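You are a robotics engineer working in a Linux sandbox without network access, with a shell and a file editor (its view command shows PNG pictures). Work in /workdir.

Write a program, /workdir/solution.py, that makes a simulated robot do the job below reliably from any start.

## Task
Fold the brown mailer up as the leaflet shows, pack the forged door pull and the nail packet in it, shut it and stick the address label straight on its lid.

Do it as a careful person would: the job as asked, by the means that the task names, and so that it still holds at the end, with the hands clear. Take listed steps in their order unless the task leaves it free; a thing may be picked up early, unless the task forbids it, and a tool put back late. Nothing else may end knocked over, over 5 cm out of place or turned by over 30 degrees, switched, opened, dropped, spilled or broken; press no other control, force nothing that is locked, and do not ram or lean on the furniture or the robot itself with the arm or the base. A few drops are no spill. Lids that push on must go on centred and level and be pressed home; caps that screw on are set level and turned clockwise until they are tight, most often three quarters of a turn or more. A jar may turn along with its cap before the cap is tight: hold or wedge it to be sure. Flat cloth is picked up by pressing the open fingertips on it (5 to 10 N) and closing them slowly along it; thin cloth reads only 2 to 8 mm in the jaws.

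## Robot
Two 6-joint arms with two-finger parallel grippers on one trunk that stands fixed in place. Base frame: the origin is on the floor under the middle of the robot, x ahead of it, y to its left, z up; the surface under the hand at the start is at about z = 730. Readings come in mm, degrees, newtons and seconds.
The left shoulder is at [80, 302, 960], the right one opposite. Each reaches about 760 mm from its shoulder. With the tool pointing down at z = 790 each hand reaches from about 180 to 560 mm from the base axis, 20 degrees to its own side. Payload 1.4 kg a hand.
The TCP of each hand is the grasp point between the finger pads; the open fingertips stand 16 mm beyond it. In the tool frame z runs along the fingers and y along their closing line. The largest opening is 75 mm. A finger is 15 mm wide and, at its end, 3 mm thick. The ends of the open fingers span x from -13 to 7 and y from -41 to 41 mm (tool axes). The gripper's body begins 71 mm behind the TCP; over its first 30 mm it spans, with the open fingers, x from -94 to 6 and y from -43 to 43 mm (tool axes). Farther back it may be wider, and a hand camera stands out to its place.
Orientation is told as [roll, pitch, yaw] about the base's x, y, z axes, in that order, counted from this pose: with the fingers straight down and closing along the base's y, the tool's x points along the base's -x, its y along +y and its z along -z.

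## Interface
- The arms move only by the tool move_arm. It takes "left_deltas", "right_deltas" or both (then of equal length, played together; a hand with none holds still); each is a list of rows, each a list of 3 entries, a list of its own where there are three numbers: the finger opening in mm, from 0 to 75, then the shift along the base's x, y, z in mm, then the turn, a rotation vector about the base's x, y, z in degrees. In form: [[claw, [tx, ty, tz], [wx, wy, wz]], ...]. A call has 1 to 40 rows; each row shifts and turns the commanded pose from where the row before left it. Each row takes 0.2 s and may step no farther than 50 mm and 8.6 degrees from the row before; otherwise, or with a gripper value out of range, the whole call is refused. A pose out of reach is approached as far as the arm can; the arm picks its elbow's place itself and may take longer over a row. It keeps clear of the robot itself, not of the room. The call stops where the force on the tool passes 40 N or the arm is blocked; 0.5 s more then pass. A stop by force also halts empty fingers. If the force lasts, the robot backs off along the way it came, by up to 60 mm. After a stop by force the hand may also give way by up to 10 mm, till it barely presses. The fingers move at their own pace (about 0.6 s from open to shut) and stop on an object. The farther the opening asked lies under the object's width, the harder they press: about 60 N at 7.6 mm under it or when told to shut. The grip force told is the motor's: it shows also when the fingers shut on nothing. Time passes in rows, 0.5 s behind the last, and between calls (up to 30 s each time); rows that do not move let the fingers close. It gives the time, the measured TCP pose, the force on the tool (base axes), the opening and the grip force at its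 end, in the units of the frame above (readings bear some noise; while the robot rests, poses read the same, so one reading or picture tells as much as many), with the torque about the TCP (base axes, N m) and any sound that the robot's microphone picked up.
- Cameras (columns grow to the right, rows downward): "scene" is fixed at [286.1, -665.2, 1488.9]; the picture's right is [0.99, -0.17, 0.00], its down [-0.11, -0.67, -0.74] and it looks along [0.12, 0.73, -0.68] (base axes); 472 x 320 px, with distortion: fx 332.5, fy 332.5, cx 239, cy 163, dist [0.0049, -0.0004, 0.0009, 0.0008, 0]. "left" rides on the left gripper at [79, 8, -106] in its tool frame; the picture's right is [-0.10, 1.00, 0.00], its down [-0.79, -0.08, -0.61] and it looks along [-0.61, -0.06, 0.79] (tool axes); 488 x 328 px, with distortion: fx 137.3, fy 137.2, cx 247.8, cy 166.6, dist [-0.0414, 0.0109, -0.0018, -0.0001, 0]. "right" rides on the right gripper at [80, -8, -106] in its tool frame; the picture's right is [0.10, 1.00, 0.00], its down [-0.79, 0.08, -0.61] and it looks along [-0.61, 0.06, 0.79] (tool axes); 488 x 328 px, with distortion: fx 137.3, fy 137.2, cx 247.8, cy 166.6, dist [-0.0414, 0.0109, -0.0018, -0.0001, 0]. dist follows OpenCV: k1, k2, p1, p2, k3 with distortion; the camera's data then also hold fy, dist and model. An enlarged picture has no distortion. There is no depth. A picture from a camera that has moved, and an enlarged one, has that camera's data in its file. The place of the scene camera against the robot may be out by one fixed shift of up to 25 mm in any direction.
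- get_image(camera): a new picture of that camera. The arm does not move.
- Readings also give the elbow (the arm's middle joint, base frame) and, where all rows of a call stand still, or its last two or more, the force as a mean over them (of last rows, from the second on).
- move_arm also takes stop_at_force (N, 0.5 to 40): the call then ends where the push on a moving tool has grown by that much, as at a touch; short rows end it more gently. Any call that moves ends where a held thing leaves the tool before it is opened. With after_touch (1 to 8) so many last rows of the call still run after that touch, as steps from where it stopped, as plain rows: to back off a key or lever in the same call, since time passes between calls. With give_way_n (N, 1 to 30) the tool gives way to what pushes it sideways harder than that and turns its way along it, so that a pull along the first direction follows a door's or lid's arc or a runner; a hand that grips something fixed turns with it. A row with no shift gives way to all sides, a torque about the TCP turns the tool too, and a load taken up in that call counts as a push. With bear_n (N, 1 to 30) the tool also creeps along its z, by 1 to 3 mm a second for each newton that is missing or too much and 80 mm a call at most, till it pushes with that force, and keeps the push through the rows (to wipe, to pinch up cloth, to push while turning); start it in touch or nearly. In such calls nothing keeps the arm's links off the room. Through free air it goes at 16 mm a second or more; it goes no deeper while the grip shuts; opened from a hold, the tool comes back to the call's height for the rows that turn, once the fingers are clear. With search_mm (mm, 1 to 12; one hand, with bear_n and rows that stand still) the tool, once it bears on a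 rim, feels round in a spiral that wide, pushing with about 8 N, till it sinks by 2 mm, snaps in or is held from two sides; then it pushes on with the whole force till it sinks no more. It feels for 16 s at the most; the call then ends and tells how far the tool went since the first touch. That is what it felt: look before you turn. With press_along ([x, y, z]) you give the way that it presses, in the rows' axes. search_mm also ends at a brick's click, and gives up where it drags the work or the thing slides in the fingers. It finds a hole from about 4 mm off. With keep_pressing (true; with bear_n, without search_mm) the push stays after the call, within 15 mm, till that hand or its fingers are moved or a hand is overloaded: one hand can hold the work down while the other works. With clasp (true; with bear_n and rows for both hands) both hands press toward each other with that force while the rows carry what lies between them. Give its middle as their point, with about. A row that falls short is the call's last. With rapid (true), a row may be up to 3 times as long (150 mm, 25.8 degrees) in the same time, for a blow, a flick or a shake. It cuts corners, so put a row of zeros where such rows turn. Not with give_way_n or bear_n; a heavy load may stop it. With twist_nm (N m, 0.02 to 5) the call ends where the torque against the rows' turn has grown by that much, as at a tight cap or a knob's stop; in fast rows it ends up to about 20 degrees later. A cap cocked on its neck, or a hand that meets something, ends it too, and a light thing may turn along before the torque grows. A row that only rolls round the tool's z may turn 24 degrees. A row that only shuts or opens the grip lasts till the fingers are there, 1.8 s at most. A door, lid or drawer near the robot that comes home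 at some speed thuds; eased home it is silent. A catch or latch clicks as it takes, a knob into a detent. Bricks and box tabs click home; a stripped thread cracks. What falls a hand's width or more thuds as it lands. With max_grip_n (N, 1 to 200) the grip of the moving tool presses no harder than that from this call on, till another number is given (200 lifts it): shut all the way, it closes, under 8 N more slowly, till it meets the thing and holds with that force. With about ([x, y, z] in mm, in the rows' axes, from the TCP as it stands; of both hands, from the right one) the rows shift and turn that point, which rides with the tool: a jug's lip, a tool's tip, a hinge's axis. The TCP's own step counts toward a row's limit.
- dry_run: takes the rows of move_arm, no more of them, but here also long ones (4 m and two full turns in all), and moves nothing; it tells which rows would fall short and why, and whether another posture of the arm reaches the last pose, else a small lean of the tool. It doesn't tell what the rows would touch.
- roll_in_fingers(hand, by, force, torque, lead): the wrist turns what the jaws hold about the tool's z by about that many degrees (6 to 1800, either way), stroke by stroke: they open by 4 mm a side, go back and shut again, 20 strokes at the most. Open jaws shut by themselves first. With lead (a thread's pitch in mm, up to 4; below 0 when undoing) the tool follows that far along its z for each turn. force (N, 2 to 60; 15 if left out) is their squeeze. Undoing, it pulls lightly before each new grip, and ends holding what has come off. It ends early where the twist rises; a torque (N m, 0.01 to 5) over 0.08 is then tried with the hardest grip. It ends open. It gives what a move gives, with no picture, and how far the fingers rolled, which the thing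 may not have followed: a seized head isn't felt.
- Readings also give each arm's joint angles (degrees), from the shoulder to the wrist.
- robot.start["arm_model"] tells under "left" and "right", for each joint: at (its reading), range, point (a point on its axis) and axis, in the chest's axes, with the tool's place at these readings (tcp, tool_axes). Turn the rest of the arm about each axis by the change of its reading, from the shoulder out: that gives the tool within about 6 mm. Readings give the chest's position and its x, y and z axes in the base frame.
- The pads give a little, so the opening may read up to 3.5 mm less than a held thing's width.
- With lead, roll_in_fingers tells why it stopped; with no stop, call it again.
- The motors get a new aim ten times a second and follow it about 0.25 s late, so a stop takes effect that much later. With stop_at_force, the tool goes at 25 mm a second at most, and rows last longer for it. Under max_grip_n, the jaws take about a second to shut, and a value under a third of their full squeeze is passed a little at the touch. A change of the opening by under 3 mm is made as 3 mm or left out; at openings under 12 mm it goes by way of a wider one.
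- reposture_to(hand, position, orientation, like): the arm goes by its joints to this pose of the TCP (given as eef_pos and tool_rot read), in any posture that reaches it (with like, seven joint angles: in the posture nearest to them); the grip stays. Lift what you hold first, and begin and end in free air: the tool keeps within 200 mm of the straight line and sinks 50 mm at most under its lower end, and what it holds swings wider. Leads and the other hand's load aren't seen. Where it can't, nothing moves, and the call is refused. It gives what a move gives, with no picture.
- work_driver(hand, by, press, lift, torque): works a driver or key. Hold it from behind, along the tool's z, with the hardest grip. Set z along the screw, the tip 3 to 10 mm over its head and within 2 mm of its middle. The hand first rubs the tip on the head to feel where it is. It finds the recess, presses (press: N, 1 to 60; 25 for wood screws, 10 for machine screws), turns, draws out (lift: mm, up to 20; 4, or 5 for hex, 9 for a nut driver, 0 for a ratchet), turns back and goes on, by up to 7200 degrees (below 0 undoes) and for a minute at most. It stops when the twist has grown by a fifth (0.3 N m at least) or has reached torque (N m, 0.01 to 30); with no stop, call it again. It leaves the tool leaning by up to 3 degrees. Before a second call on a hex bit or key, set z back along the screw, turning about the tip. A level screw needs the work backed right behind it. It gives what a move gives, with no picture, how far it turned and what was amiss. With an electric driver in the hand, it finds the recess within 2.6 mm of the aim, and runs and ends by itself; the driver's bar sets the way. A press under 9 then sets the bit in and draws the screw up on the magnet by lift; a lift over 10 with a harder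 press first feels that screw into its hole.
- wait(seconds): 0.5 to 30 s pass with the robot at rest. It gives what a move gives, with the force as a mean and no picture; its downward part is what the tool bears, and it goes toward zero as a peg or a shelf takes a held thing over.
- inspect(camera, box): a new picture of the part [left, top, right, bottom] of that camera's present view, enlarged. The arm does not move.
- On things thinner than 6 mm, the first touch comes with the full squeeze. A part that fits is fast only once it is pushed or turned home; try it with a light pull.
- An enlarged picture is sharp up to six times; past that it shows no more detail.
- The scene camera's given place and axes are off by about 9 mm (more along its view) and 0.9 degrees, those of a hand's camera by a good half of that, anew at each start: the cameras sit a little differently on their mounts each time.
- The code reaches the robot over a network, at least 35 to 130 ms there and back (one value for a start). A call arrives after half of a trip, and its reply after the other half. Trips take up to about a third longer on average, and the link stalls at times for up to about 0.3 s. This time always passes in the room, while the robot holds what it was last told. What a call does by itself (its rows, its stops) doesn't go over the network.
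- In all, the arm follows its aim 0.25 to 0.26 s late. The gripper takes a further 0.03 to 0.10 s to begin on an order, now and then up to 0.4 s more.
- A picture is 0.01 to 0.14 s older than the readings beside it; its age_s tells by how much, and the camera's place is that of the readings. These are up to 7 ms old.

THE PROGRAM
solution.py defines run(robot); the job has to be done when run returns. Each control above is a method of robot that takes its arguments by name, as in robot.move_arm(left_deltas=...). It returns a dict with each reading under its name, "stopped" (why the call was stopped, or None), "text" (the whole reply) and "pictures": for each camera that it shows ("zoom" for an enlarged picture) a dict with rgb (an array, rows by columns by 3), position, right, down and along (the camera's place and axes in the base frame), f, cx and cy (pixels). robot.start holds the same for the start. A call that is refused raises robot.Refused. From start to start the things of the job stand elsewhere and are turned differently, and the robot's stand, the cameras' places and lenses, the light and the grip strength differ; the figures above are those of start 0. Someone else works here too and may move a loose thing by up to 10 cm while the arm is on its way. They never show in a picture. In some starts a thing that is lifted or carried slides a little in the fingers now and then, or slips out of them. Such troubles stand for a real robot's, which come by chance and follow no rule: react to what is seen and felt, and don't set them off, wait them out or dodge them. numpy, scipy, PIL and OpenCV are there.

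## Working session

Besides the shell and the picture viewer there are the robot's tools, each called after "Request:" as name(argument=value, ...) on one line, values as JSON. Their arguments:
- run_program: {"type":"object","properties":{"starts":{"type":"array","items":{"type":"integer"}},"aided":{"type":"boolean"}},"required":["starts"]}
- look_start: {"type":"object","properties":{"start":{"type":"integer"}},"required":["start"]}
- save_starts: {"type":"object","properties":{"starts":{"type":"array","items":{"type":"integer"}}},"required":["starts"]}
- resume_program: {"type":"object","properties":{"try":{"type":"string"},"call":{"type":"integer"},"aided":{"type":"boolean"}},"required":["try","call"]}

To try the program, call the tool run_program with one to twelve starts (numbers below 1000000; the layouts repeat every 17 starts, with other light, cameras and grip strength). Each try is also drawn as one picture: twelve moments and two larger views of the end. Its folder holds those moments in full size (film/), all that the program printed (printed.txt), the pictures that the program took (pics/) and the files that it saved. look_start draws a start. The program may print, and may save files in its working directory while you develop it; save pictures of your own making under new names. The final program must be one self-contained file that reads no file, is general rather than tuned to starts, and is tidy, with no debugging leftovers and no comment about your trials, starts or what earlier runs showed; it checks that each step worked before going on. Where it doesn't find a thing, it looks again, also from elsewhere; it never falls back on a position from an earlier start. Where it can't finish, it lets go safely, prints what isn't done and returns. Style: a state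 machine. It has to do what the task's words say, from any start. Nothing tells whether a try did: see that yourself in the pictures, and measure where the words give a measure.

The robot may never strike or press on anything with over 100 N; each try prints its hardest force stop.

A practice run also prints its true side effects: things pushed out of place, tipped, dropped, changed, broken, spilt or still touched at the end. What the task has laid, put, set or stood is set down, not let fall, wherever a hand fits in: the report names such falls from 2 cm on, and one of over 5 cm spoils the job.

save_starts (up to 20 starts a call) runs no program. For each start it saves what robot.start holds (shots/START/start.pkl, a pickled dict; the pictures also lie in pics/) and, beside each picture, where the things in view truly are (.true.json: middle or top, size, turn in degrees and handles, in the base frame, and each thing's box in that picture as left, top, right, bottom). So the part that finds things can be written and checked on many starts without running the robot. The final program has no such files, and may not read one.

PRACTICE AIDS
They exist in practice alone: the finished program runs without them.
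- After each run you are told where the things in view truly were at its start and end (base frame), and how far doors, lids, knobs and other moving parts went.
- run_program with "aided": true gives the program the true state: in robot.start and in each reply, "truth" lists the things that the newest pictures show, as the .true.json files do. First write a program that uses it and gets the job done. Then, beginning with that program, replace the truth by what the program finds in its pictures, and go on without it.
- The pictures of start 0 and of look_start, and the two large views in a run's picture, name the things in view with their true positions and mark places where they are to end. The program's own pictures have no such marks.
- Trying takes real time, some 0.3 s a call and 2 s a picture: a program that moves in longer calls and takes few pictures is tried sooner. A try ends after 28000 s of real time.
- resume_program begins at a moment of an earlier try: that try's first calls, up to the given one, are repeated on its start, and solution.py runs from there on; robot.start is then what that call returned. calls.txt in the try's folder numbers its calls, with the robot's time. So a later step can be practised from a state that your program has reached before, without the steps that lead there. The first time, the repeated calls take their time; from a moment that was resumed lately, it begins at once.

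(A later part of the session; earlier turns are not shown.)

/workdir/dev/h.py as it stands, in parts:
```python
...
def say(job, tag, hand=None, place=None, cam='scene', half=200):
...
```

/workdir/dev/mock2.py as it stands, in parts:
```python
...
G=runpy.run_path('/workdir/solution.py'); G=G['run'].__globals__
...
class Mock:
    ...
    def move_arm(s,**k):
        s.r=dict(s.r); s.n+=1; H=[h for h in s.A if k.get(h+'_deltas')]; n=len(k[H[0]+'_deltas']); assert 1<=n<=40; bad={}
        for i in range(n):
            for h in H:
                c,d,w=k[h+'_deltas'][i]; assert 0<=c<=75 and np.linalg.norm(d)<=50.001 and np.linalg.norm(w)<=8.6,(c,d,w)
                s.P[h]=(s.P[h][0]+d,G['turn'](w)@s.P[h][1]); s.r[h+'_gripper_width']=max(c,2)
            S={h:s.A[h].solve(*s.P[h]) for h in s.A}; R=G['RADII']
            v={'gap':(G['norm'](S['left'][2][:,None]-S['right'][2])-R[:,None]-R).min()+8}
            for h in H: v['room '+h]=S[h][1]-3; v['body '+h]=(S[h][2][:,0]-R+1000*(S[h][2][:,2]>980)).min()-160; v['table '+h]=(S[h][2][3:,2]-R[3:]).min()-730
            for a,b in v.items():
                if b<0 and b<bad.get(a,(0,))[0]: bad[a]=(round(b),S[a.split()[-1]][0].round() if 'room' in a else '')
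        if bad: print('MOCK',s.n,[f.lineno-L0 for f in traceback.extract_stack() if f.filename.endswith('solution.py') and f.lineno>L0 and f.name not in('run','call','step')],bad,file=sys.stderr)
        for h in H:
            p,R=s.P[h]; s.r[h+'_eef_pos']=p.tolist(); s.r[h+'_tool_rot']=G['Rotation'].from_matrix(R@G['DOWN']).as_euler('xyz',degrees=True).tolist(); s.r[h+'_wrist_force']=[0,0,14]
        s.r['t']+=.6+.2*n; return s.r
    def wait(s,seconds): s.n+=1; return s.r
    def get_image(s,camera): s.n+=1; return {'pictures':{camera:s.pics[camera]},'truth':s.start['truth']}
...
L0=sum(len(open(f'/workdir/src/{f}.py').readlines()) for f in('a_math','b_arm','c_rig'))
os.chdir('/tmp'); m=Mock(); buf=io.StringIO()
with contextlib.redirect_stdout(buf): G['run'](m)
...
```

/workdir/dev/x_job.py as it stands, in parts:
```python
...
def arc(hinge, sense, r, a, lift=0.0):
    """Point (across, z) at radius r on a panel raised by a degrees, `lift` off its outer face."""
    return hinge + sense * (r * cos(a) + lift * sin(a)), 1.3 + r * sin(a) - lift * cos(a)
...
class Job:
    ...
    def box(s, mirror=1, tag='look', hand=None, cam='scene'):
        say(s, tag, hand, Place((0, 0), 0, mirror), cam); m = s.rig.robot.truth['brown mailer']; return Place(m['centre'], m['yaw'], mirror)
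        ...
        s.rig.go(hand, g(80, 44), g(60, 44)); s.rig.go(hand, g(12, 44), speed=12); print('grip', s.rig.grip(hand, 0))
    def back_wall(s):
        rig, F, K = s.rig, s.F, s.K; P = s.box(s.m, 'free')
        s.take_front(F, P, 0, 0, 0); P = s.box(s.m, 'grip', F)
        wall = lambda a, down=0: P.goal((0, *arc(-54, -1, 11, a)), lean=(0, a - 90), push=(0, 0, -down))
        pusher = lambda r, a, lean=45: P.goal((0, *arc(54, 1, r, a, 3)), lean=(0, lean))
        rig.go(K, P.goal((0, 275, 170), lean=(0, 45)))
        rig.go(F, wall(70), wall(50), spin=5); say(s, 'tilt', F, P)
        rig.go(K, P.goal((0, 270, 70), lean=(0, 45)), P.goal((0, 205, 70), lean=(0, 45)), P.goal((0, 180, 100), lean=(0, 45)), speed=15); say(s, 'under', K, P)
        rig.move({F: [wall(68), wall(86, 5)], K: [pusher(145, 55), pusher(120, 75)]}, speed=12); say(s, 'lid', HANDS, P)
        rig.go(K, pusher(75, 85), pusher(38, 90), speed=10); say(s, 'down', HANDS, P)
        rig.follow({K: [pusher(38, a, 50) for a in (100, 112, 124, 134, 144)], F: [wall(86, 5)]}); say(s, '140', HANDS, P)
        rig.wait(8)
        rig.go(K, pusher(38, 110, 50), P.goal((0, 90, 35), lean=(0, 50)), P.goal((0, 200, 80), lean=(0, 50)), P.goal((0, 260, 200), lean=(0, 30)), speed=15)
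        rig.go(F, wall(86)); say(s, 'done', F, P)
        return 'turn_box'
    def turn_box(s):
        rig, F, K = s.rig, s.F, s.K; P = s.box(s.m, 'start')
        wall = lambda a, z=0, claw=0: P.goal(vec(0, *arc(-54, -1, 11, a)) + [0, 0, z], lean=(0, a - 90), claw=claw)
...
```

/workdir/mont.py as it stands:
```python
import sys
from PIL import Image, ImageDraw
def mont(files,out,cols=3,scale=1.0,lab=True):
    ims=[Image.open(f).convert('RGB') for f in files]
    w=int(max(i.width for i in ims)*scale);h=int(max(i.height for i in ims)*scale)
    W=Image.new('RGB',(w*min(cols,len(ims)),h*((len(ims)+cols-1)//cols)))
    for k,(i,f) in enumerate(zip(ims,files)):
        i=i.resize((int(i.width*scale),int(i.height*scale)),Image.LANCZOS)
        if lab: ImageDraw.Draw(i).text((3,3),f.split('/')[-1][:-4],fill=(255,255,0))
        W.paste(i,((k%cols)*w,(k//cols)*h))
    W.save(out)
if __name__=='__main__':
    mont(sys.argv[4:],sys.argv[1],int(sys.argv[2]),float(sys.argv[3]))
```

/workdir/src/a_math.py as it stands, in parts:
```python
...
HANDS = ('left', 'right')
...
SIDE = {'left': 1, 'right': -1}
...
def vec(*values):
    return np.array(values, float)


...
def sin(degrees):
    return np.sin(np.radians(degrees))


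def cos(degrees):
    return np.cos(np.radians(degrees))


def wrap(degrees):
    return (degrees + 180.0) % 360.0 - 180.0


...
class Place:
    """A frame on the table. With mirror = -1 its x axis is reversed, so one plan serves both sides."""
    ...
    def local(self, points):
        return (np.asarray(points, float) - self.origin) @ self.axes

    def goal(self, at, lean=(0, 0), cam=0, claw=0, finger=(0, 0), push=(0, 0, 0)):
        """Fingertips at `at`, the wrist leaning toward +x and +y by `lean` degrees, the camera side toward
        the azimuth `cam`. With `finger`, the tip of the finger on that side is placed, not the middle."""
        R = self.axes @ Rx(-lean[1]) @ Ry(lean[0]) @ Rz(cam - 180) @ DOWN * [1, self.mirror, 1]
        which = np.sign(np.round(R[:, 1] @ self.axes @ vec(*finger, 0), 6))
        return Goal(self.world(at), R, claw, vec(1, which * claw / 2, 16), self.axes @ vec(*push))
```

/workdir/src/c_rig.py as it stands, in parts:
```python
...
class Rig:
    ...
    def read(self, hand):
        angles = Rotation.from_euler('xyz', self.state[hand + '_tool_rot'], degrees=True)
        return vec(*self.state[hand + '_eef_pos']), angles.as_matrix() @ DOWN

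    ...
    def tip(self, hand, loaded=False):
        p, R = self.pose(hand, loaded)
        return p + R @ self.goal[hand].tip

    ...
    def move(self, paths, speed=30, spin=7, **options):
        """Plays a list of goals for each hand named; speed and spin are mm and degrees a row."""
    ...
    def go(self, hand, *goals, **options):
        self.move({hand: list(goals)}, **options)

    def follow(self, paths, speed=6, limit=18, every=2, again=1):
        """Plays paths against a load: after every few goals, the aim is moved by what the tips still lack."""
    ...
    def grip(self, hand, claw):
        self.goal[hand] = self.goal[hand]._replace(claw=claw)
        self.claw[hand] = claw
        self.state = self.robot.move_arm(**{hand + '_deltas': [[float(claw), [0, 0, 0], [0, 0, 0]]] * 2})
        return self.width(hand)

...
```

```bash
cd /workdir
python3 - <<'E'
s=open('dev/x_job.py').read()
a=s.index("    def back_wall")
s=s[:a]+'''    def back_wall(s):
        rig, F, K = s.rig, s.F, s.K; P = s.box(s.m, 'free')
        hold = lambda z, push=(0, 0, 0): P.goal((0, -8, z), lean=(0, -20), push=push)
        low = lambda y, z, lean: P.goal((0, y, z), lean=(0, lean))
        rig.move({F: [hold(90), hold(9)], K: [low(270, 150, 35), low(268, 30, 35)]})
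        rig.go(F, hold(3), hold(2, (0, 0, -28)), speed=5)
        rig.go(K, low(264, 5, 35), low(235, 5, 40), speed=10); say(s, 'under', HANDS, P)
        rig.go(K, low(190, 10, 45), low(140, 8, 55), speed=12); say(s, '140', HANDS, P)
        rig.go(K, low(100, 6, 55), low(88, 8, 55), speed=10); say(s, '88', HANDS, P)
        pusher = lambda r, a, lean=55: P.goal((0, *arc(54, 1, r, a, 4)), lean=(0, lean))
        rig.follow({K: [pusher(36, a) for a in (40, 55, 70, 85)]}, again=0); say(s, '85', HANDS, P)
        rig.follow({K: [pusher(38, a, 50) for a in (100, 112, 124, 134, 144)]}); say(s, '140', HANDS, P)
        rig.wait(8); say(s, 'held', HANDS, P)
        rig.go(K, pusher(38, 110, 50), low(80, 35, 50), low(130, 35, 50), low(230, 60, 45), low(260, 200, 30), speed=15)
        rig.go(F, hold(20), hold(90), P.goal((0, -60, 140), lean=(0, -20))); say(s, 'done', F, P)
        return 'turn_box'
'''
open('dev/x_job.py','w').write(s)
E
STOP=turn_box ./b 034_start9 51; python3 dev/mock2.py
```

```text
 []
mock 73 calls 98 s
```

Request:
resume_program(try="034_start9", call=51, aided=true)

```text
start 9: the program ran to its end; ended at 79 s after 7 calls; force stops 1, the hardest at 48 N; side effects: pc box is still touched; pc box flap is still touched; picture: runs/037_start9/film.png
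truly, at the start (base frame, mm): brown mailer middle [415.0, 78.0, 731.0], turned -111.0 degrees; forged door pull middle [519.0, 365.0, 744.0], turned 118.0 degrees; brown mailer inside top [419.0, 77.0, 733.0], turned -111.0 degrees; nail packet middle [407.0, 354.0, 739.0], turned 157.0 degrees; address label middle [586.0, -218.0, 805.0], turned -87.0 degrees; brown mailer left front ear middle [381.0, 207.0, 731.0], turned to -0.0 degrees (shut 90.0, open 0.0); brown mailer right front ear middle [303.0, 5.0, 731.0], turned to -0.0 degrees (shut 90.0, open 0.0); brown mailer left inner wall middle [477.0, 238.0, 731.0], turned to 0.0 degrees (shut 90.0, open 0.0); brown mailer right inner wall middle [353.0, -82.0, 731.0], turned to 0.0 degrees (shut 90.0, open 0.0); brown mailer left wall top middle [466.0, 211.0, 731.0], turned to 0.0 degrees (shut 90.0, open 0.0); brown mailer right wall top middle [363.0, -55.0, 731.0], turned to 0.0 degrees (shut 90.0, open 0.0); brown mailer left outer wall middle [456.0, 184.0, 731.0], turned to -0.0 degrees (shut 90.0, open 0.0); brown mailer right outer wall middle [374.0, -28.0, 731.0], turned to -0.0 degrees (shut 90.0, open 0.0); brown mailer front wall middle [341.0, 107.0, 731.0], turned to 0.0 degrees (shut 90.0, open 0.0); brown mailer right back ear middle [449.0, -51.0, 731.0], turned to 0.0 degrees (shut 90.0, open 0.0); brown mailer left back ear middle [527.0, 151.0, 731.0], turned to 0.0 degrees (shut 90.0, open 0.0)
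truly, at the end (base frame, mm): brown mailer middle [382.0, 30.0, 731.0], turned -179.0 degrees; forged door pull middle [519.0, 365.0, 744.0], turned 118.0 degrees; brown mailer inside top [383.0, 26.0, 733.0], turned -179.0 degrees; nail packet middle [407.0, 354.0, 739.0], turned 157.0 degrees; address label middle [586.0, -218.0, 805.0], turned -87.0 degrees; brown mailer tuck flap middle [385.0, -201.0, 745.0], turned to -0.9 degrees (shut 90.0, open 0.0); brown mailer front wall middle [382.0, 89.0, 756.0], turned to 80.5 degrees (shut 90.0, open 0.0); brown mailer back wall middle [383.0, -49.0, 731.0], turned to -0.0 degrees (shut 90.0, open 0.0); brown mailer lid middle [384.0, -127.0, 737.0], turned to 6.5 degrees (shut 90.0, open 0.0); brown mailer right outer wall middle [268.0, 29.0, 732.0], turned to 0.1 degrees (shut 90.0, open 0.0); brown mailer right front ear middle [273.0, 88.0, 755.0], turned to -1.1 degrees (shut 90.0, open 0.0); brown mailer left outer wall middle [496.0, 32.0, 732.0], turned to 0.0 degrees (shut 90.0, open 0.0); brown mailer left front ear middle [490.0, 90.0, 755.0], turned to -1.1 degrees (shut 90.0, open 0.0); brown mailer right lid wing middle [289.0, -129.0, 738.0], turned to 0.1 degrees (shut 90.0, open 0.0); brown mailer left lid wing middle [480.0, -127.0, 738.0], turned to 0.2 degrees (shut 90.0, open 0.0); brown mailer right wall top middle [240.0, 29.0, 732.0], turned to -0.0 degrees (shut 90.0, open 0.0)
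truly, parts that move: brown mailer left front ear turns from 90 (shut) to 0 (open) degrees: -0 at the start, -1.1 to -0 on the way, -1.1 at the end; brown mailer right front ear turns from 90 (shut) to 0 (open) degrees: -0 at the start, -1.1 to -0 on the way, -1.1 at the end; brown mailer left inner wall turns from 90 (shut) to 0 (open) degrees: 0 at the start, 0 to 0 on the way, 0 at the end; brown mailer right inner wall turns from 90 (shut) to 0 (open) degrees: 0 at the start, 0 to 0 on the way, -0 at the end; brown mailer left wall top turns from 90 (shut) to 0 (open) degrees: 0 at the start, 0 to 0 on the way, 0 at the end; brown mailer right wall top turns from 90 (shut) to 0 (open) degrees: 0 at the start, 0 to 0 on the way, -0 at the end; brown mailer left outer wall turns from 90 (shut) to 0 (open) degrees: -0 at the start, -0 to -0 on the way, 0 at the end; brown mailer right outer wall turns from 90 (shut) to 0 (open) degrees: -0 at the start, -0 to 0.1 on the way, 0.1 at the end
== back_wall @51
#52 71s free | fw81 l8 [383, 29, 732] -179 
#56 78s under l[  6.8 -10.8  -2.6][ 0 -6  5] F[-2 -2 27] g0.0 r[  2.9 245.7   0.1][  2 247   0] F[0 9 2] g0.0 | fw80 l7 [383, 29, 731] -179 
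TROUBLE #57 stopped in row 5 (right hand): the force on the tool passed its limit at 48 N (the readings are from after the stop); the commanded pose is now the measured one line [459, 319, 385, 263, 260]
#58 79s end l[ 2.8 -7.8  1.9][-2 -6  5] F[-5 -1  7] g0.0 r[  2.2 247.1  -1.5][  3 247  -1] F[2 3 6] g0.0 | fw80 l6 [382, 30, 731] -179
```

```bash
cd /workdir
python3 - <<'E'
s=open('dev/x_job.py').read()
a=s.index("        rig.go(K, low(264, 5, 35)"); b=s.index("        pusher = ")
s=s[:a]+'''        rig.go(K, low(264, 5, 38), low(240, 5, 38), speed=10); say(s, 'under', HANDS, P)
        rig.go(K, low(236, 25, 44), low(226, 55, 52), low(214, 75, 58), speed=10); say(s, 'up', HANDS, P)
        rig.go(K, low(180, 60, 58), low(140, 28, 56), speed=12); say(s, '140', HANDS, P)
        rig.go(K, low(110, 16, 55), low(88, 14, 55), speed=10); say(s, '88', HANDS, P)
'''+s[b:]
open('dev/x_job.py','w').write(s)
E
STOP=turn_box ./b 034_start9 51; python3 dev/mock2.py
```

```text
 []
mock 75 calls 100 s
```

Request:
resume_program(try="034_start9", call=51, aided=true)

```text
start 9: the program ran to its end; ended at 109 s after 24 calls; force stops 0; side effects: none; picture: runs/038_start9/film.png
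truly, at the start (base frame, mm): brown mailer middle [415.0, 78.0, 731.0], turned -111.0 degrees; forged door pull middle [519.0, 365.0, 744.0], turned 118.0 degrees; brown mailer inside top [419.0, 77.0, 733.0], turned -111.0 degrees; nail packet middle [407.0, 354.0, 739.0], turned 157.0 degrees; address label middle [586.0, -218.0, 805.0], turned -87.0 degrees; brown mailer left front ear middle [381.0, 207.0, 731.0], turned to -0.0 degrees (shut 90.0, open 0.0); brown mailer right front ear middle [303.0, 5.0, 731.0], turned to -0.0 degrees (shut 90.0, open 0.0); brown mailer left inner wall middle [477.0, 238.0, 731.0], turned to 0.0 degrees (shut 90.0, open 0.0); brown mailer right inner wall middle [353.0, -82.0, 731.0], turned to 0.0 degrees (shut 90.0, open 0.0); brown mailer left wall top middle [466.0, 211.0, 731.0], turned to 0.0 degrees (shut 90.0, open 0.0); brown mailer right wall top middle [363.0, -55.0, 731.0], turned to 0.0 degrees (shut 90.0, open 0.0); brown mailer left outer wall middle [456.0, 184.0, 731.0], turned to -0.0 degrees (shut 90.0, open 0.0); brown mailer right outer wall middle [374.0, -28.0, 731.0], turned to -0.0 degrees (shut 90.0, open 0.0); brown mailer front wall middle [341.0, 107.0, 731.0], turned to 0.0 degrees (shut 90.0, open 0.0); brown mailer right back ear middle [449.0, -51.0, 731.0], turned to 0.0 degrees (shut 90.0, open 0.0); brown mailer left back ear middle [527.0, 151.0, 731.0], turned to 0.0 degrees (shut 90.0, open 0.0)
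truly, at the end (base frame, mm): brown mailer middle [383.0, 31.0, 731.0], turned -179.0 degrees; forged door pull middle [519.0, 365.0, 744.0], turned 118.0 degrees; brown mailer inside top [383.0, 27.0, 733.0], turned -179.0 degrees; nail packet middle [407.0, 354.0, 739.0], turned 157.0 degrees; address label middle [586.0, -218.0, 805.0], turned -87.0 degrees; brown mailer front wall middle [382.0, 89.0, 756.0], turned to 80.4 degrees (shut 90.0, open 0.0); brown mailer tuck flap middle [384.0, -59.0, 866.0], turned to -56.8 degrees (shut 90.0, open 0.0); brown mailer left front ear middle [490.0, 91.0, 755.0], turned to -1.1 degrees (shut 90.0, open 0.0); brown mailer right front ear middle [274.0, 88.0, 755.0], turned to -1.1 degrees (shut 90.0, open 0.0); brown mailer lid middle [384.0, -58.0, 800.0], turned to 84.8 degrees (shut 90.0, open 0.0); brown mailer left lid wing middle [479.0, -56.0, 801.0], turned to -1.0 degrees (shut 90.0, open 0.0); brown mailer left outer wall middle [497.0, 33.0, 732.0], turned to 0.1 degrees (shut 90.0, open 0.0); brown mailer right lid wing middle [289.0, -59.0, 801.0], turned to -1.0 degrees (shut 90.0, open 0.0); brown mailer back wall middle [384.0, -47.0, 740.0], turned to 19.9 degrees (shut 90.0, open 0.0); brown mailer right outer wall middle [269.0, 29.0, 732.0], turned to 0.1 degrees (shut 90.0, open 0.0); brown mailer right wall top middle [240.0, 29.0, 732.0], turned to -0.0 degrees (shut 90.0, open 0.0)
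truly, parts that move: brown mailer left front ear turns from 90 (shut) to 0 (open) degrees: -0 at the start, -1.1 to -0 on the way, -1.1 at the end; brown mailer right front ear turns from 90 (shut) to 0 (open) degrees: -0 at the start, -1.1 to -0 on the way, -1.1 at the end; brown mailer left inner wall turns from 90 (shut) to 0 (open) degrees: 0 at the start, 0 to 0 on the way, 0 at the end; brown mailer right inner wall turns from 90 (shut) to 0 (open) degrees: 0 at the start, 0 to 0 on the way, -0 at the end; brown mailer left wall top turns from 90 (shut) to 0 (open) degrees: 0 at the start, 0 to 0 on the way, -0 at the end; brown mailer right wall top turns from 90 (shut) to 0 (open) degrees: 0 at the start, 0 to 0 on the way, -0 at the end; brown mailer left outer wall turns from 90 (shut) to 0 (open) degrees: -0 at the start, -0 to 0.1 on the way, 0.1 at the end; brown mailer right outer wall turns from 90 (shut) to 0 (open) degrees: -0 at the start, -0 to 0.1 on the way, 0.1 at the end
== back_wall @51
#52 71s free | fw81 l8 [383, 29, 732] -179 
#56 78s under l[  6.9 -10.9  -2.6][ 2 -6  4] F[ 0 -3 27] g0.0 r[  3.3 245.9   0.8][  0 248   0] F[-3  7 -2] g0.0 | fw80 l7 [383, 29, 731] -179 
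#58 80s up l[  6.9 -10.9  -2.6][ 1 -6  4] F[-2 -4 28] g0.0 r[  1.2 217.6  69.8][  2 218  69] F[ 1  2 -3] g0.0 | fw80 bw8 l23 [383, 29, 731] -179 
#60 82s 140 l[  7.1 -10.7  -2.9][ 1 -6  4] F[-2 -3 28] g0.0 r[  4.5 140.   47.3][  5 141  51] F[ 5 17 18] g0.0 | fw80 tf-21 l57 [383, 30, 731] -179 
#62 84s 88 l[  7.3 -10.7  -2.7][ 1 -6  4] F[-2 -4 28] g0.0 r[  3.9 102.4   8.1][  5 104   8] F[ 3 19 10] g0.0 | fw80 tf-117 l88 [383, 30, 731] -179 
#65 88s 85 l[  7.4 -10.3  -2.6][ 1 -6  4] F[-2 -5 29] g0.0 r[ 1.  57.6 40.6][ 0 59 40] F[-2  5 -1] g0.0 | fw80 bw13 tf-58 l136 [383, 31, 731] -179 
#70 93s 140 l[  7.3 -10.2  -2.6][ 0 -6  4] F[-3 -5 28] g0.0 r[ 0.9 22.7 33.7][ 1 21 38] F[ 3  3 14] g0.0 | fw80 rlw-8 bw39 tf-90 l140 llw-8 [383, 31, 731] -179 
#72 101s held l[  7.3 -10.2  -2.6][ 0 -5  4] F[-3 -4 29] g0.0 r[ 0.9 22.7 33.3][ 0 22 37] F[ 2  4 13] g0.0 | fw80 rlw-10 bw39 tf-90 l140 llw-10 [383, 31, 731] -179 
#75 109s done l[ -3.9 -59.5 136.1][ -7 -58 137] F[-5  3 -1] g0.0 | fw80 bw20 tf-57 l85 [383, 31, 731] -179 
== turn_box @75
```

```bash
cd /workdir
python3 - <<'E'
s=open('dev/x_job.py').read()
a=s.index("    def back_wall")
s=s[:a]+'''    def back_wall(s):
        rig, F, K = s.rig, s.F, s.K; P = s.box(s.m, 'free')
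        hold = lambda z, push=(0, 0, 0): P.goal((0, 0, z), lean=(0, -22), push=push)
        jaw = lambda y, z, lean: P.goal((0, y, z), lean=(0, lean), claw=50, finger=(0, 1))
        rig.move({F: [hold(90), hold(9)], K: [jaw(268, 150, 35), jaw(266, 30, 35)]})
        rig.go(F, hold(3), hold(2, (0, 0, -28)), speed=5)
        rig.go(K, jaw(262, 7, 38), jaw(238, 6, 45), speed=10); say(s, 'under', HANDS, P)
        rig.goal[K] = rig.goal[K]._replace(tip=vec(1, 0, 16)); print(rig.grip(K, 0)); say(s, 'grip', HANDS, P)
        t = P.local(rig.tip(K)); ell = np.hypot(t[1] - 208, t[2] - 16); print('ell', ell)
        def chain(a, pull):
            e = max(45, a + 5)
            return P.goal((0, 54 + 153 * cos(a) + ell * cos(e), 1.3 + 153 * sin(a) + ell * sin(e)), lean=(0, 90 - e), push=(0, pull * cos(a), pull * sin(a)))
        for A in ((12, 20, 30), (40, 50, 60), (70, 80, 90)):
            rig.go(K, *[chain(a, 12) for a in A], speed=12); say(s, f'a{A[-1]}', HANDS, P)
        rig.wait(3)
        rig.go(K, chain(70, 0)); rig.grip(K, 50)
        rig.go(K, P.goal((0, 125, 215), lean=(0, 20), claw=50), P.goal((0, 230, 200), lean=(0, 35))); say(s, 'rel', HANDS, P)
        return 'back_fold'
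    def back_fold(s):
        rig, F, K = s.rig, s.F, s.K; P = s.box(s.m, 'free')
        hold = lambda z, push=(0, 0, 0): P.goal((0, 0, z), lean=(0, -22), push=push)
        low = lambda y, z, lean: P.goal((0, y, z), lean=(0, lean))
        rig.go(K, low(215, 80, 50), low(160, 25, 55), low(100, 14, 55), speed=20); say(s, '100', HANDS, P)
        pusher = lambda r, a, lean=55: P.goal((0, *arc(54, 1, r, a, 4)), lean=(0, lean))
        rig.follow({K: [pusher(36, a) for a in (40, 55, 70, 85)]}, again=0); say(s, '85', HANDS, P)
        rig.follow({K: [pusher(38, a, 50) for a in (100, 112, 124, 134, 144)]}); say(s, '140', HANDS, P)
        rig.wait(8); say(s, 'held', HANDS, P)
        rig.go(K, pusher(38, 110, 50), low(80, 35, 50), low(130, 35, 50), low(230, 60, 45), low(260, 200, 30), speed=15)
        rig.go(F, hold(20), hold(90), P.goal((0, -60, 140), lean=(0, -20))); say(s, 'done', F, P)
        return 'turn_box'
'''
open('dev/x_job.py','w').write(s)
E
STOP=turn_box ./b 034_start9 51; python3 dev/mock2.py
```

```text
 []
mock 85 calls 109 sMOCK 63 [96] {'room right': (-2, array([39., 50., 45., 87., 93., 42.]))}
```

Request:
resume_program(try="034_start9", call=51, aided=true)

```text
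start 9: the program ran to its end; ended at 123 s after 34 calls; force stops 0; side effects: none; picture: runs/039_start9/film.png
truly, at the start (base frame, mm): brown mailer middle [415.0, 78.0, 731.0], turned -111.0 degrees; forged door pull middle [519.0, 365.0, 744.0], turned 118.0 degrees; brown mailer inside top [419.0, 77.0, 733.0], turned -111.0 degrees; nail packet middle [407.0, 354.0, 739.0], turned 157.0 degrees; address label middle [586.0, -218.0, 805.0], turned -87.0 degrees; brown mailer left front ear middle [381.0, 207.0, 731.0], turned to -0.0 degrees (shut 90.0, open 0.0); brown mailer right front ear middle [303.0, 5.0, 731.0], turned to -0.0 degrees (shut 90.0, open 0.0); brown mailer left inner wall middle [477.0, 238.0, 731.0], turned to 0.0 degrees (shut 90.0, open 0.0); brown mailer right inner wall middle [353.0, -82.0, 731.0], turned to 0.0 degrees (shut 90.0, open 0.0); brown mailer left wall top middle [466.0, 211.0, 731.0], turned to 0.0 degrees (shut 90.0, open 0.0); brown mailer right wall top middle [363.0, -55.0, 731.0], turned to 0.0 degrees (shut 90.0, open 0.0); brown mailer left outer wall middle [456.0, 184.0, 731.0], turned to -0.0 degrees (shut 90.0, open 0.0); brown mailer right outer wall middle [374.0, -28.0, 731.0], turned to -0.0 degrees (shut 90.0, open 0.0); brown mailer front wall middle [341.0, 107.0, 731.0], turned to 0.0 degrees (shut 90.0, open 0.0); brown mailer right back ear middle [449.0, -51.0, 731.0], turned to 0.0 degrees (shut 90.0, open 0.0); brown mailer left back ear middle [527.0, 151.0, 731.0], turned to 0.0 degrees (shut 90.0, open 0.0)
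truly, at the end (base frame, mm): brown mailer middle [382.0, 27.0, 731.0], turned -180.0 degrees; forged door pull middle [519.0, 365.0, 744.0], turned 118.0 degrees; brown mailer inside top [382.0, 23.0, 733.0], turned -180.0 degrees; nail packet middle [407.0, 354.0, 739.0], turned 157.0 degrees; address label middle [586.0, -218.0, 805.0], turned -87.0 degrees; brown mailer front wall middle [382.0, 86.0, 756.0], turned to 80.5 degrees (shut 90.0, open 0.0); brown mailer tuck flap middle [382.0, -92.0, 896.0], turned to 8.7 degrees (shut 90.0, open 0.0); brown mailer lid middle [382.0, -62.0, 828.0], turned to -12.3 degrees (shut 90.0, open 0.0); brown mailer left front ear middle [490.0, 86.0, 755.0], turned to -1.0 degrees (shut 90.0, open 0.0); brown mailer right front ear middle [273.0, 85.0, 755.0], turned to -1.0 degrees (shut 90.0, open 0.0); brown mailer back wall middle [382.0, -33.0, 756.0], turned to 76.0 degrees (shut 90.0, open 0.0); brown mailer left lid wing middle [477.0, -63.0, 829.0], turned to -1.3 degrees (shut 90.0, open 0.0); brown mailer right lid wing middle [287.0, -63.0, 829.0], turned to 0.1 degrees (shut 90.0, open 0.0); brown mailer left outer wall middle [496.0, 28.0, 732.0], turned to 0.0 degrees (shut 90.0, open 0.0); brown mailer right outer wall middle [268.0, 27.0, 732.0], turned to 0.0 degrees (shut 90.0, open 0.0); brown mailer left back ear middle [490.0, -32.0, 755.0], turned to -0.5 degrees (shut 90.0, open 0.0)
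truly, parts that move: brown mailer left front ear turns from 90 (shut) to 0 (open) degrees: -0 at the start, -1.1 to -0 on the way, -1 at the end; brown mailer right front ear turns from 90 (shut) to 0 (open) degrees: -0 at the start, -1.1 to -0 on the way, -1 at the end; brown mailer left inner wall turns from 90 (shut) to 0 (open) degrees: 0 at the start, 0 to 0 on the way, 0 at the end; brown mailer right inner wall turns from 90 (shut) to 0 (open) degrees: 0 at the start, 0 to 0 on the way, -0 at the end; brown mailer left wall top turns from 90 (shut) to 0 (open) degrees: 0 at the start, 0 to 0 on the way, -0 at the end; brown mailer right wall top turns from 90 (shut) to 0 (open) degrees: 0 at the start, 0 to 0 on the way, -0 at the end; brown mailer left outer wall turns from 90 (shut) to 0 (open) degrees: -0 at the start, -0 to -0 on the way, 0 at the end; brown mailer right outer wall turns from 90 (shut) to 0 (open) degrees: -0 at the start, -0 to 0.1 on the way, 0 at the end
== back_wall @51
#52 71s free | fw81 l8 [383, 29, 732] -179 
#56 78s under l[ 6.6 -2.3 -2.5][1 2 4] F[ 0 -4 27] g0.0 r[  1.4 240.3   5.7][  3 240   6] F[3 0 2] g49.9 | fw80 l8 [383, 29, 731] -179 
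2.0
#58 80s grip l[ 6.6 -2.3 -2.5][0 2 5] F[-1 -5 28] g0.0 r[  0.2 218.7  26.2][  0 219  26] F[1 3 3] g2.0 | fw80 tf36 l9 [383, 29, 731] -179 
ell 14.826700359421489
#60 82s a30 l[ 6.7 -2.  -2.5][1 3 4] F[-1 -3 26] g0.0 r[ -0.  201.8  85.1][  1 202  83] F[-1 -3 -8] g2.0 | fw80 bw16 tf11 l19 [383, 29, 731] -179 
#62 84s a60 l[ 6.  -2.3 -2.6][-1  3  5] F[-2 -2 27] g0.0 r[ -3.2 138.7 147.2][ -3 139 145] F[-2 -1 -9] g2.0 | fw80 bw46 l20 [382, 27, 731] -180 
#64 87s a90 l[ 6.  -2.1 -2.6][0 3 4] F[-2 -3 26] g0.0 r[ -2.   50.6 173.2][  3  56 169] F[  9   9 -14] g2.0 | fw80 bw82 l12 [382, 27, 732] -180 
#69 95s rel l[ 6.  -2.5 -2.2][0 2 5] F[-2 -4 26] g0.0 r[ -7.1 229.2 199.8][ -7 229 200] F[0 0 1] g0.0 | fw80 bw40 tf9 l12 [382, 26, 731] -180 
== back_fold @69
#70 95s free | fw80 bw40 tf9 l12 [382, 26, 731] -180 
#72 98s 100 l[ 6.  -2.5 -2.2][0 2 5] F[-1 -3 26] g0.0 r[  2.2 100.7  17.7][  2 100  18] F[1 0 3] g0.0 | fw80 bw41 tf9 l11 [382, 26, 731] -180 
#75 102s 85 l[ 6.  -2.5 -2.2][0 2 4] F[-1 -3 26] g0.0 r[ 2.1 65.1 32.4][ 2 66 31] F[-1  5 -3] g0.0 | fw80 bw71 tf9 l11 [382, 26, 731] -180 
#80 106s 140 l[ 6.1 -2.6 -2.2][-2  4  6] F[-3  0 26] g0.0 r[ 2.3 24.6 29. ][ 6 26 29] F[ 7 13 10] g0.0 | fw80 bw134 tf9 l-29 llw-4 [382, 26, 731] -180 
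#82 115s held l[ 6.1 -1.8 -2.2][-1  3  5] F[-2 -3 26] g0.0 r[ 2.2 25.1 28.8][ 4 26 29] F[ 4 12 10] g0.0 | fw80 bw134 tf9 l-30 llw-4 [382, 27, 731] -180 
#85 123s done l[ -4.6 -56.4 138.2][ -5 -56 138] F[-1  1 -2] g0.0 | fw80 bw76 tf9 l-12 [382, 27, 731] -180 
== turn_box @85
```

```bash
cd /workdir
ls runs/039_start9/pics | tail -8; python3 mont.py v/m.png 2 1.0 runs/039_start9/pics/*064_zoom.png runs/039_start9/pics/*080_zoom.png runs/039_start9/pics/*085_zoom.png 2>&1 | tail -1; ls runs/039_start9/film
```

```text
091_zoom.json
091_zoom.png
097_zoom.json
097_zoom.png
100_zoom.json
100_zoom.png
104_zoom.json
104_zoom.png
FileNotFoundError: [Errno 2] No such file or directory: 'runs/039_start9/pics/*064_zoom.png'
00_69s.png
01_74s.png
02_80s.png
03_80s.png
04_87s.png
05_93s.png
06_98s.png
07_104s.png
08_115s.png
09_115s.png
10_123s.png
11_123s.png
```

```bash
cd /workdir; cat > pv <<'E'
#!/usr/bin/env python3
# ./pv RUN cols scale call call ... : montage of logged pictures -> v/m.png (no calls: list)
import sys,pickle
from PIL import Image, ImageDraw
L=pickle.load(open(f'/workdir/runs/{sys.argv[1]}/log.pkl','rb'))
if len(sys.argv)<3: print([(l['n'],l['tag'],l['cam']) for l in L]); sys.exit()
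cols,sc=int(sys.argv[2]),float(sys.argv[3]); ns=[int(a) for a in sys.argv[4:]]; S=[l for l in L if l['n'] in ns or not ns]
w,h=int(488*sc),int(328*sc); W=Image.new('RGB',(w*min(cols,len(S)),h*((len(S)+cols-1)//cols)))
for k,l in enumerate(S):
    i=Image.fromarray(l['pic']['rgb']); f=min(w/i.width,h/i.height); i=i.resize((int(i.width*f),int(i.height*f)),Image.LANCZOS); ImageDraw.Draw(i).text((3,3),f"{l['n']} {l['tag']}",fill=(255,255,0)); W.paste(i,((k%cols)*w,(k//cols)*h))
W.save('/workdir/v/m.png')
E
chmod +x pv; ./pv 039_start9 2 1 64 72 80 85
```

```text
(no output)
```

View /workdir/v/m.png

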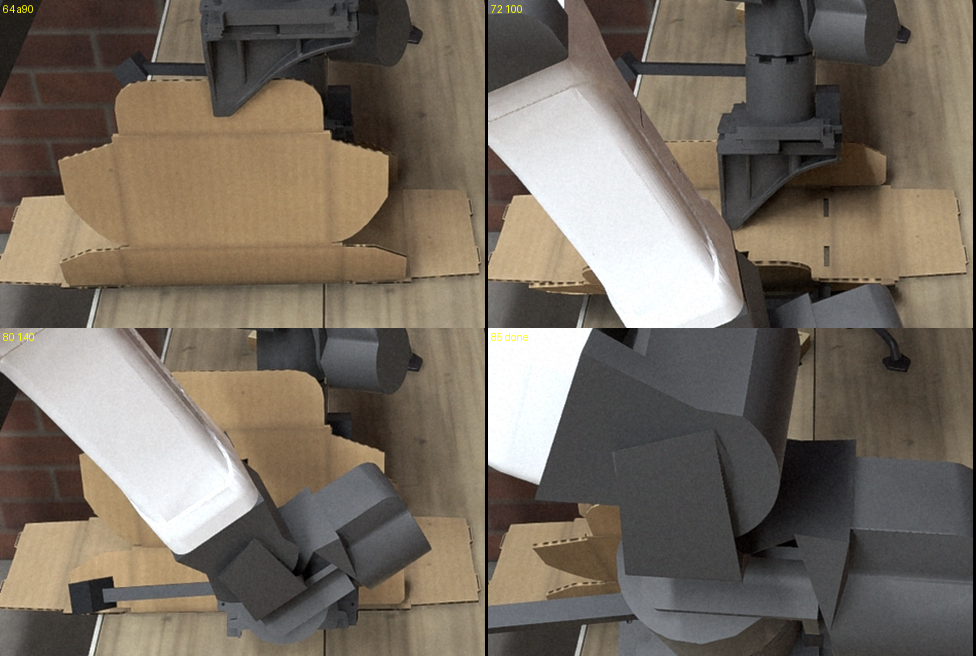

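```bash
cd /workdir; cat >> dev/x_job.py <<'E'
    def wall_grip(s, P, x, lean, cam, z=14, claw=0, up=0):
        return P.goal((x + (z - 14) * np.tan(np.radians(lean)), -55.5 - z * 0.12, z + up), lean=(lean, -7), cam=cam, claw=claw)
    def carry(s, hand, to, x, lean, cam):
        rig = s.rig; B = s.box(); dyaw = wrap(to.yaw - B.yaw)
        rig.go(hand, s.wall_grip(B, x, lean, cam, 90, 44), s.wall_grip(B, x, lean, cam, 62, 44)); rig.go(hand, s.wall_grip(B, x, lean, cam, 14, 44), speed=12); print('grip', rig.grip(hand, 0))
        rig.go(hand, *[s.wall_grip(Place(B.xy + t * (to.xy - B.xy), B.yaw + t * dyaw), x, lean, cam, up=3 * (t < 1)) for t in (0, .25, .5, .75, .99, 1)], speed=15, spin=5)
        rig.grip(hand, 40); rig.go(hand, s.wall_grip(to, x, lean, cam, 90, 40)); say(s, 'carried')
    def park(s, hand):
        return Place((300, 300 * SIDE[hand]), 180).goal((0, 0, 220), claw=s.rig.claw[hand])
    def turn_box(s):
        s.carry('left', Place((385, 40), -105), 0, 10, 0)
        s.rig.go('left', s.park('left')); s.rig.go('right', s.park('right'))
        s.carry('right', Place((385, 40), -90), 0, 10, 0)
        s.W, s.H, s.m = 'left', 'right', -1
        return 'ears'
    def hold(s, P, z, push=0):
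        return P.goal((-15, -5, z), lean=(-30, -20), cam=-90, push=(0, 0, -push))
    def ears(s):
        rig, W, H = s.rig, s.W, s.H; P = s.box(s.m)
        rig.go(H, s.hold(P, 100), s.hold(P, 9)); rig.go(H, s.hold(P, 3), s.hold(P, 2, 25), speed=5)
        for e in (-1, 1):
            def push(a, z=11, off=5):
                return P.goal((85 + 33 * cos(a) + off * sin(a), e * (57 - 33 * sin(a) + off * cos(a)), z), lean=(35, -8), cam=0)
            out = lambda z: P.goal((150, e * 78, z), lean=(35, -8), cam=0)
            rig.go(W, out(110), out(20), push(-20)); say(s, 'at', HANDS, P)
            rig.follow({W: [push(a) for a in (5, 30, 55, 80)]}, again=0); say(s, '80', HANDS, P)
            rig.follow({W: [push(a) for a in (100, 120, 135, 150)]}); say(s, '150', HANDS, P)
            rig.wait(9)
            rig.go(W, push(120), push(90), push(70), P.goal((135, e * 25, 25), lean=(35, -8), cam=0), speed=12); say(s, 'rel', HANDS, P)
            rig.go(W, P.goal((150, e * 25, 110), lean=(35, -8), cam=0))
        return 'side'
    def side(s):
        rig, W, H = s.rig, s.W, s.H; P = s.box(s.m)
        fin = lambda x, z, lean, claw=0, toward=-12: P.goal((x, -5, z), lean=(lean, toward), cam=-90, claw=claw, finger=(-1, 0))
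        rig.move({H: [s.hold(P, 30), s.hold(P, 100), s.wall_grip(P, -10, -20, 180, 90, 44), s.wall_grip(P, -10, -20, 180, 62, 44)], W: [fin(220, 120, 45), fin(220, 50, 45)]})
        rig.go(H, s.wall_grip(P, -10, -20, 180, 14, 44), speed=12); print('grip', rig.grip(H, 0))
        rig.go(H, s.wall_grip(P, -10, -28, 180, up=30), speed=10); say(s, 'tilt', HANDS, P)
        rig.go(W, fin(205, 12, 50), fin(172, 10, 55), speed=10); say(s, 'under', HANDS, P)
        rig.go(H, s.wall_grip(P, -10, -24, 180, up=14), speed=10); rig.grip(H, 40)
        rig.go(H, s.wall_grip(P, -10, -20, 180, 90, 40), s.hold(P, 100), s.hold(P, 30)); say(s, 'free', HANDS, P)
        rig.go(H, s.hold(P, 3), s.hold(P, 2, 25), speed=6); say(s, 'hold', HANDS, P)
        return 'side_fold'
    def side_fold(s):
        rig, W, H = s.rig, s.W, s.H; P = s.box(s.m)
        fin = lambda x, z, lean, claw=0, toward=-12: P.goal((x, -5, z), lean=(lean, toward), cam=-90, claw=claw, finger=(-1, 0))
        rig.follow({W: [fin(*arc(88.2, 1, 84, a, 4), 50) for a in (20, 35, 50, 65, 78, 90)]}, again=0); say(s, '90', HANDS, P)
        over = lambda b, r=30: (86 - r * sin(b) + 4 * cos(b), 54 + r * cos(b) + 2 * sin(b))
        rig.go(W, fin(*over(0), 45, 50), speed=4)
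        rig.follow({W: [fin(*over(b), lean, 50) for b, lean in ((20, 42), (40, 38), (60, 34), (80, 30))]}, again=0); say(s, 'b80', HANDS, P)
        rig.follow({W: [fin(*over(b), lean, 50) for b, lean in ((95, 26), (110, 22))]}, again=0); say(s, 'b110', HANDS, P)
        rig.go(H, s.hold(P, 30), s.hold(P, 100), s.park(H)); say(s, 'alone', W, P)
        rig.go(W, fin(60, 32, 10, 44), fin(66, 20, 0, 38), speed=5); say(s, 'plunge', W, P)
        rig.go(W, P.goal((85, -5, 18), lean=(0, -12), cam=-90, claw=24), speed=4); say(s, 'near', W, P)
        rig.go(W, P.goal((85, -5, 16), lean=(0, -12), cam=-90, claw=0), speed=4, max_grip_n=30); rig.wait(2); say(s, 'shut', W, P)
        rig.grip(W, 30); rig.go(W, P.goal((85, -20, 90), lean=(0, -12), cam=-90, claw=30), s.park(W), max_grip_n=200); say(s, 'done', W, P)
        if s.m == 1: return 'pack'
        s.W, s.H, s.m = 'right', 'left', 1
        return 'ears'
E
STOP=side ./b 039_start9 85; cat > /tmp/p.py <<'E'
s=open('/workdir/dev/mock2.py').read()
s=s.replace("        s.r['t']+=","""        s.r['t']+=""")
s=s.replace("    def wait(s,seconds)","""    def setbox(s,P):
        for t in s.start['truth']:
            if t['name']=='brown mailer': t.update(centre=[*P.xy,731],yaw=P.yaw)
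    def wait(s,seconds)""")
s=s.replace("os.chdir('/tmp'); m=Mock();","""m=Mock(); os.chdir('/tmp')
for nm in('carry','drag'):
    def wrapm(f):
        def g(s,*a,**k):
            r=f(s,*a,**k); P=[x for x in a if isinstance(x,G['Place'])][0]; m.setbox(P); return r
        return g
    if hasattr(G['Job'],nm): setattr(G['Job'],nm,wrapm(getattr(G['Job'],nm)))
""").replace("\n buf=","\nbuf=")
open('/workdir/dev/mock2.py','w').write(s)
E
python3 /tmp/p.py; STOP=pack ./b 039_start9 85; python3 dev/mock2.py;  STOP=side ./b 039_start9 85
```

```text
 []
mock 235 calls 311 sMOCK 90 [123, 118] {'room left': (-5, array([ 44.,  31., 118.,  28., 103., 120.]))}
MOCK 91 [123, 119] {'room left': (-5, array([ 44.,  31., 118.,  28., 103., 120.]))}
MOCK 92 [123, 119] {'room left': (-7, array([ 47.,  21., 112.,  45., 103., 122.]))}
```

```bash
cd /workdir; sed -i 's/Place((385, 40), -105)/Place((385, 40), -125)/' dev/x_job.py; STOP=pack ./b 039_start9 85; python3 dev/mock2.py;  STOP=side ./b 039_start9 85
```

```text
 []
mock 235 calls 311 s
```

Request:
resume_program(try="039_start9", call=85, aided=true)

```text
start 9: the program ran to its end; ended at 165 s after 28 calls; force stops 1, the hardest at 49 N; side effects: pc box is still touched; pc box left front ear is still touched; picture: runs/040_start9/film.png
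truly, at the start (base frame, mm): brown mailer middle [415.0, 78.0, 731.0], turned -111.0 degrees; forged door pull middle [519.0, 365.0, 744.0], turned 118.0 degrees; brown mailer inside top [419.0, 77.0, 733.0], turned -111.0 degrees; nail packet middle [407.0, 354.0, 739.0], turned 157.0 degrees; address label middle [586.0, -218.0, 805.0], turned -87.0 degrees; brown mailer left front ear middle [381.0, 207.0, 731.0], turned to -0.0 degrees (shut 90.0, open 0.0); brown mailer right front ear middle [303.0, 5.0, 731.0], turned to -0.0 degrees (shut 90.0, open 0.0); brown mailer left inner wall middle [477.0, 238.0, 731.0], turned to 0.0 degrees (shut 90.0, open 0.0); brown mailer right inner wall middle [353.0, -82.0, 731.0], turned to 0.0 degrees (shut 90.0, open 0.0); brown mailer left wall top middle [466.0, 211.0, 731.0], turned to 0.0 degrees (shut 90.0, open 0.0); brown mailer right wall top middle [363.0, -55.0, 731.0], turned to 0.0 degrees (shut 90.0, open 0.0); brown mailer left outer wall middle [456.0, 184.0, 731.0], turned to -0.0 degrees (shut 90.0, open 0.0); brown mailer right outer wall middle [374.0, -28.0, 731.0], turned to -0.0 degrees (shut 90.0, open 0.0); brown mailer front wall middle [341.0, 107.0, 731.0], turned to 0.0 degrees (shut 90.0, open 0.0); brown mailer right back ear middle [449.0, -51.0, 731.0], turned to 0.0 degrees (shut 90.0, open 0.0); brown mailer left back ear middle [527.0, 151.0, 731.0], turned to 0.0 degrees (shut 90.0, open 0.0)
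truly, at the end (base frame, mm): brown mailer middle [387.0, 44.0, 731.0], turned -90.0 degrees; forged door pull middle [519.0, 365.0, 744.0], turned 118.0 degrees; brown mailer inside top [391.0, 44.0, 733.0], turned -90.0 degrees; nail packet middle [407.0, 354.0, 739.0], turned 157.0 degrees; address label middle [586.0, -218.0, 805.0], turned -87.0 degrees; brown mailer left front ear middle [348.0, 150.0, 755.0], turned to 30.8 degrees (shut 90.0, open 0.0); brown mailer front wall middle [335.0, 45.0, 757.0], turned to 94.7 degrees (shut 90.0, open 0.0); brown mailer left outer wall middle [388.0, 158.0, 731.0], turned to -0.0 degrees (shut 90.0, open 0.0); brown mailer left wall top middle [388.0, 187.0, 732.0], turned to 1.2 degrees (shut 90.0, open 0.0); brown mailer left inner wall middle [388.0, 216.0, 732.0], turned to -0.0 degrees (shut 90.0, open 0.0); brown mailer back wall middle [448.0, 44.0, 756.0], turned to 73.0 degrees (shut 90.0, open 0.0); brown mailer right outer wall middle [386.0, -70.0, 732.0], turned to 0.1 degrees (shut 90.0, open 0.0); brown mailer right front ear middle [334.0, -63.0, 756.0], turned to -1.0 degrees (shut 90.0, open 0.0); brown mailer right back ear middle [447.0, -64.0, 755.0], turned to -0.5 degrees (shut 90.0, open 0.0); brown mailer left back ear middle [449.0, 152.0, 755.0], turned to -0.5 degrees (shut 90.0, open 0.0); brown mailer right wall top middle [386.0, -98.0, 732.0], turned to -0.0 degrees (shut 90.0, open 0.0)
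truly, parts that move: brown mailer left front ear turns from 90 (shut) to 0 (open) degrees: -0 at the start, -1.1 to 36 on the way, 30.8 at the end; brown mailer right front ear turns from 90 (shut) to 0 (open) degrees: -0 at the start, -1.1 to -0 on the way, -1 at the end; brown mailer left inner wall turns from 90 (shut) to 0 (open) degrees: 0 at the start, 0 to 0 on the way, -0 at the end; brown mailer right inner wall turns from 90 (shut) to 0 (open) degrees: 0 at the start, 0 to 0 on the way, -0 at the end; brown mailer left wall top turns from 90 (shut) to 0 (open) degrees: 0 at the start, 0 to 1.2 on the way, 1.2 at the end; brown mailer right wall top turns from 90 (shut) to 0 (open) degrees: 0 at the start, 0 to 0 on the way, -0 at the end; brown mailer left outer wall turns from 90 (shut) to 0 (open) degrees: -0 at the start, -0.1 to 0.4 on the way, -0 at the end; brown mailer right outer wall turns from 90 (shut) to 0 (open) degrees: -0 at the start, -0 to 0.1 on the way, 0.1 at the end
== turn_box @85
#86 123s look | fw80 bw76 tf9 l-12 [382, 27, 731] -180 
grip 2.0
#93 133s carried | fw81 bw74 tf9 l-12 [385, 35, 731] -128 
#96 137s look | fw81 bw74 tf9 l-12 [385, 35, 731] -128 
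grip 2.0
#103 148s carried | fw81 bw73 tf9 l-12 [386, 42, 731] -90 
== ears @103
#104 148s look | fw81 bw73 tf9 l-12 [386, 42, 731] -90 
#108 160s at l[111.4 -77.6  11.6][112 -80  11] F[ 1 -3  2] g0.0 r[-18.8 -11.8  -4.7][-14  -6   3] F[-11  -4  33] g0.0 | fw81 bw73 tf9 l-12 [386, 44, 731] -90 
#111 164s 80 l[109.7 -41.9   8. ][114 -47   6] F[ 19 -11  24] g0.0 r[-18.9 -12.4  -4.8][-14  -7   3] F[-10  -4  31] g0.0 | lfe36 fw95 bw73 tf9 l-12 [387, 44, 731] -90 
TROUBLE #112 stopped in row 3 (left hand): the force on the tool passed its limit at 49 N (the readings are from after the stop); the commanded pose is now the measured one line [531, 319, 434, 271, 260]
#113 165s end l[-112.1  -47.4    7.4][-112  -48    8] F[-1 -2  6] g0.0 r[15.7 -9.   2.5][15 -8  5] F[ 8 -4 15] g0.0 | lfe31 fw95 bw73 tf9 l-12 [387, 44, 731] -90
```

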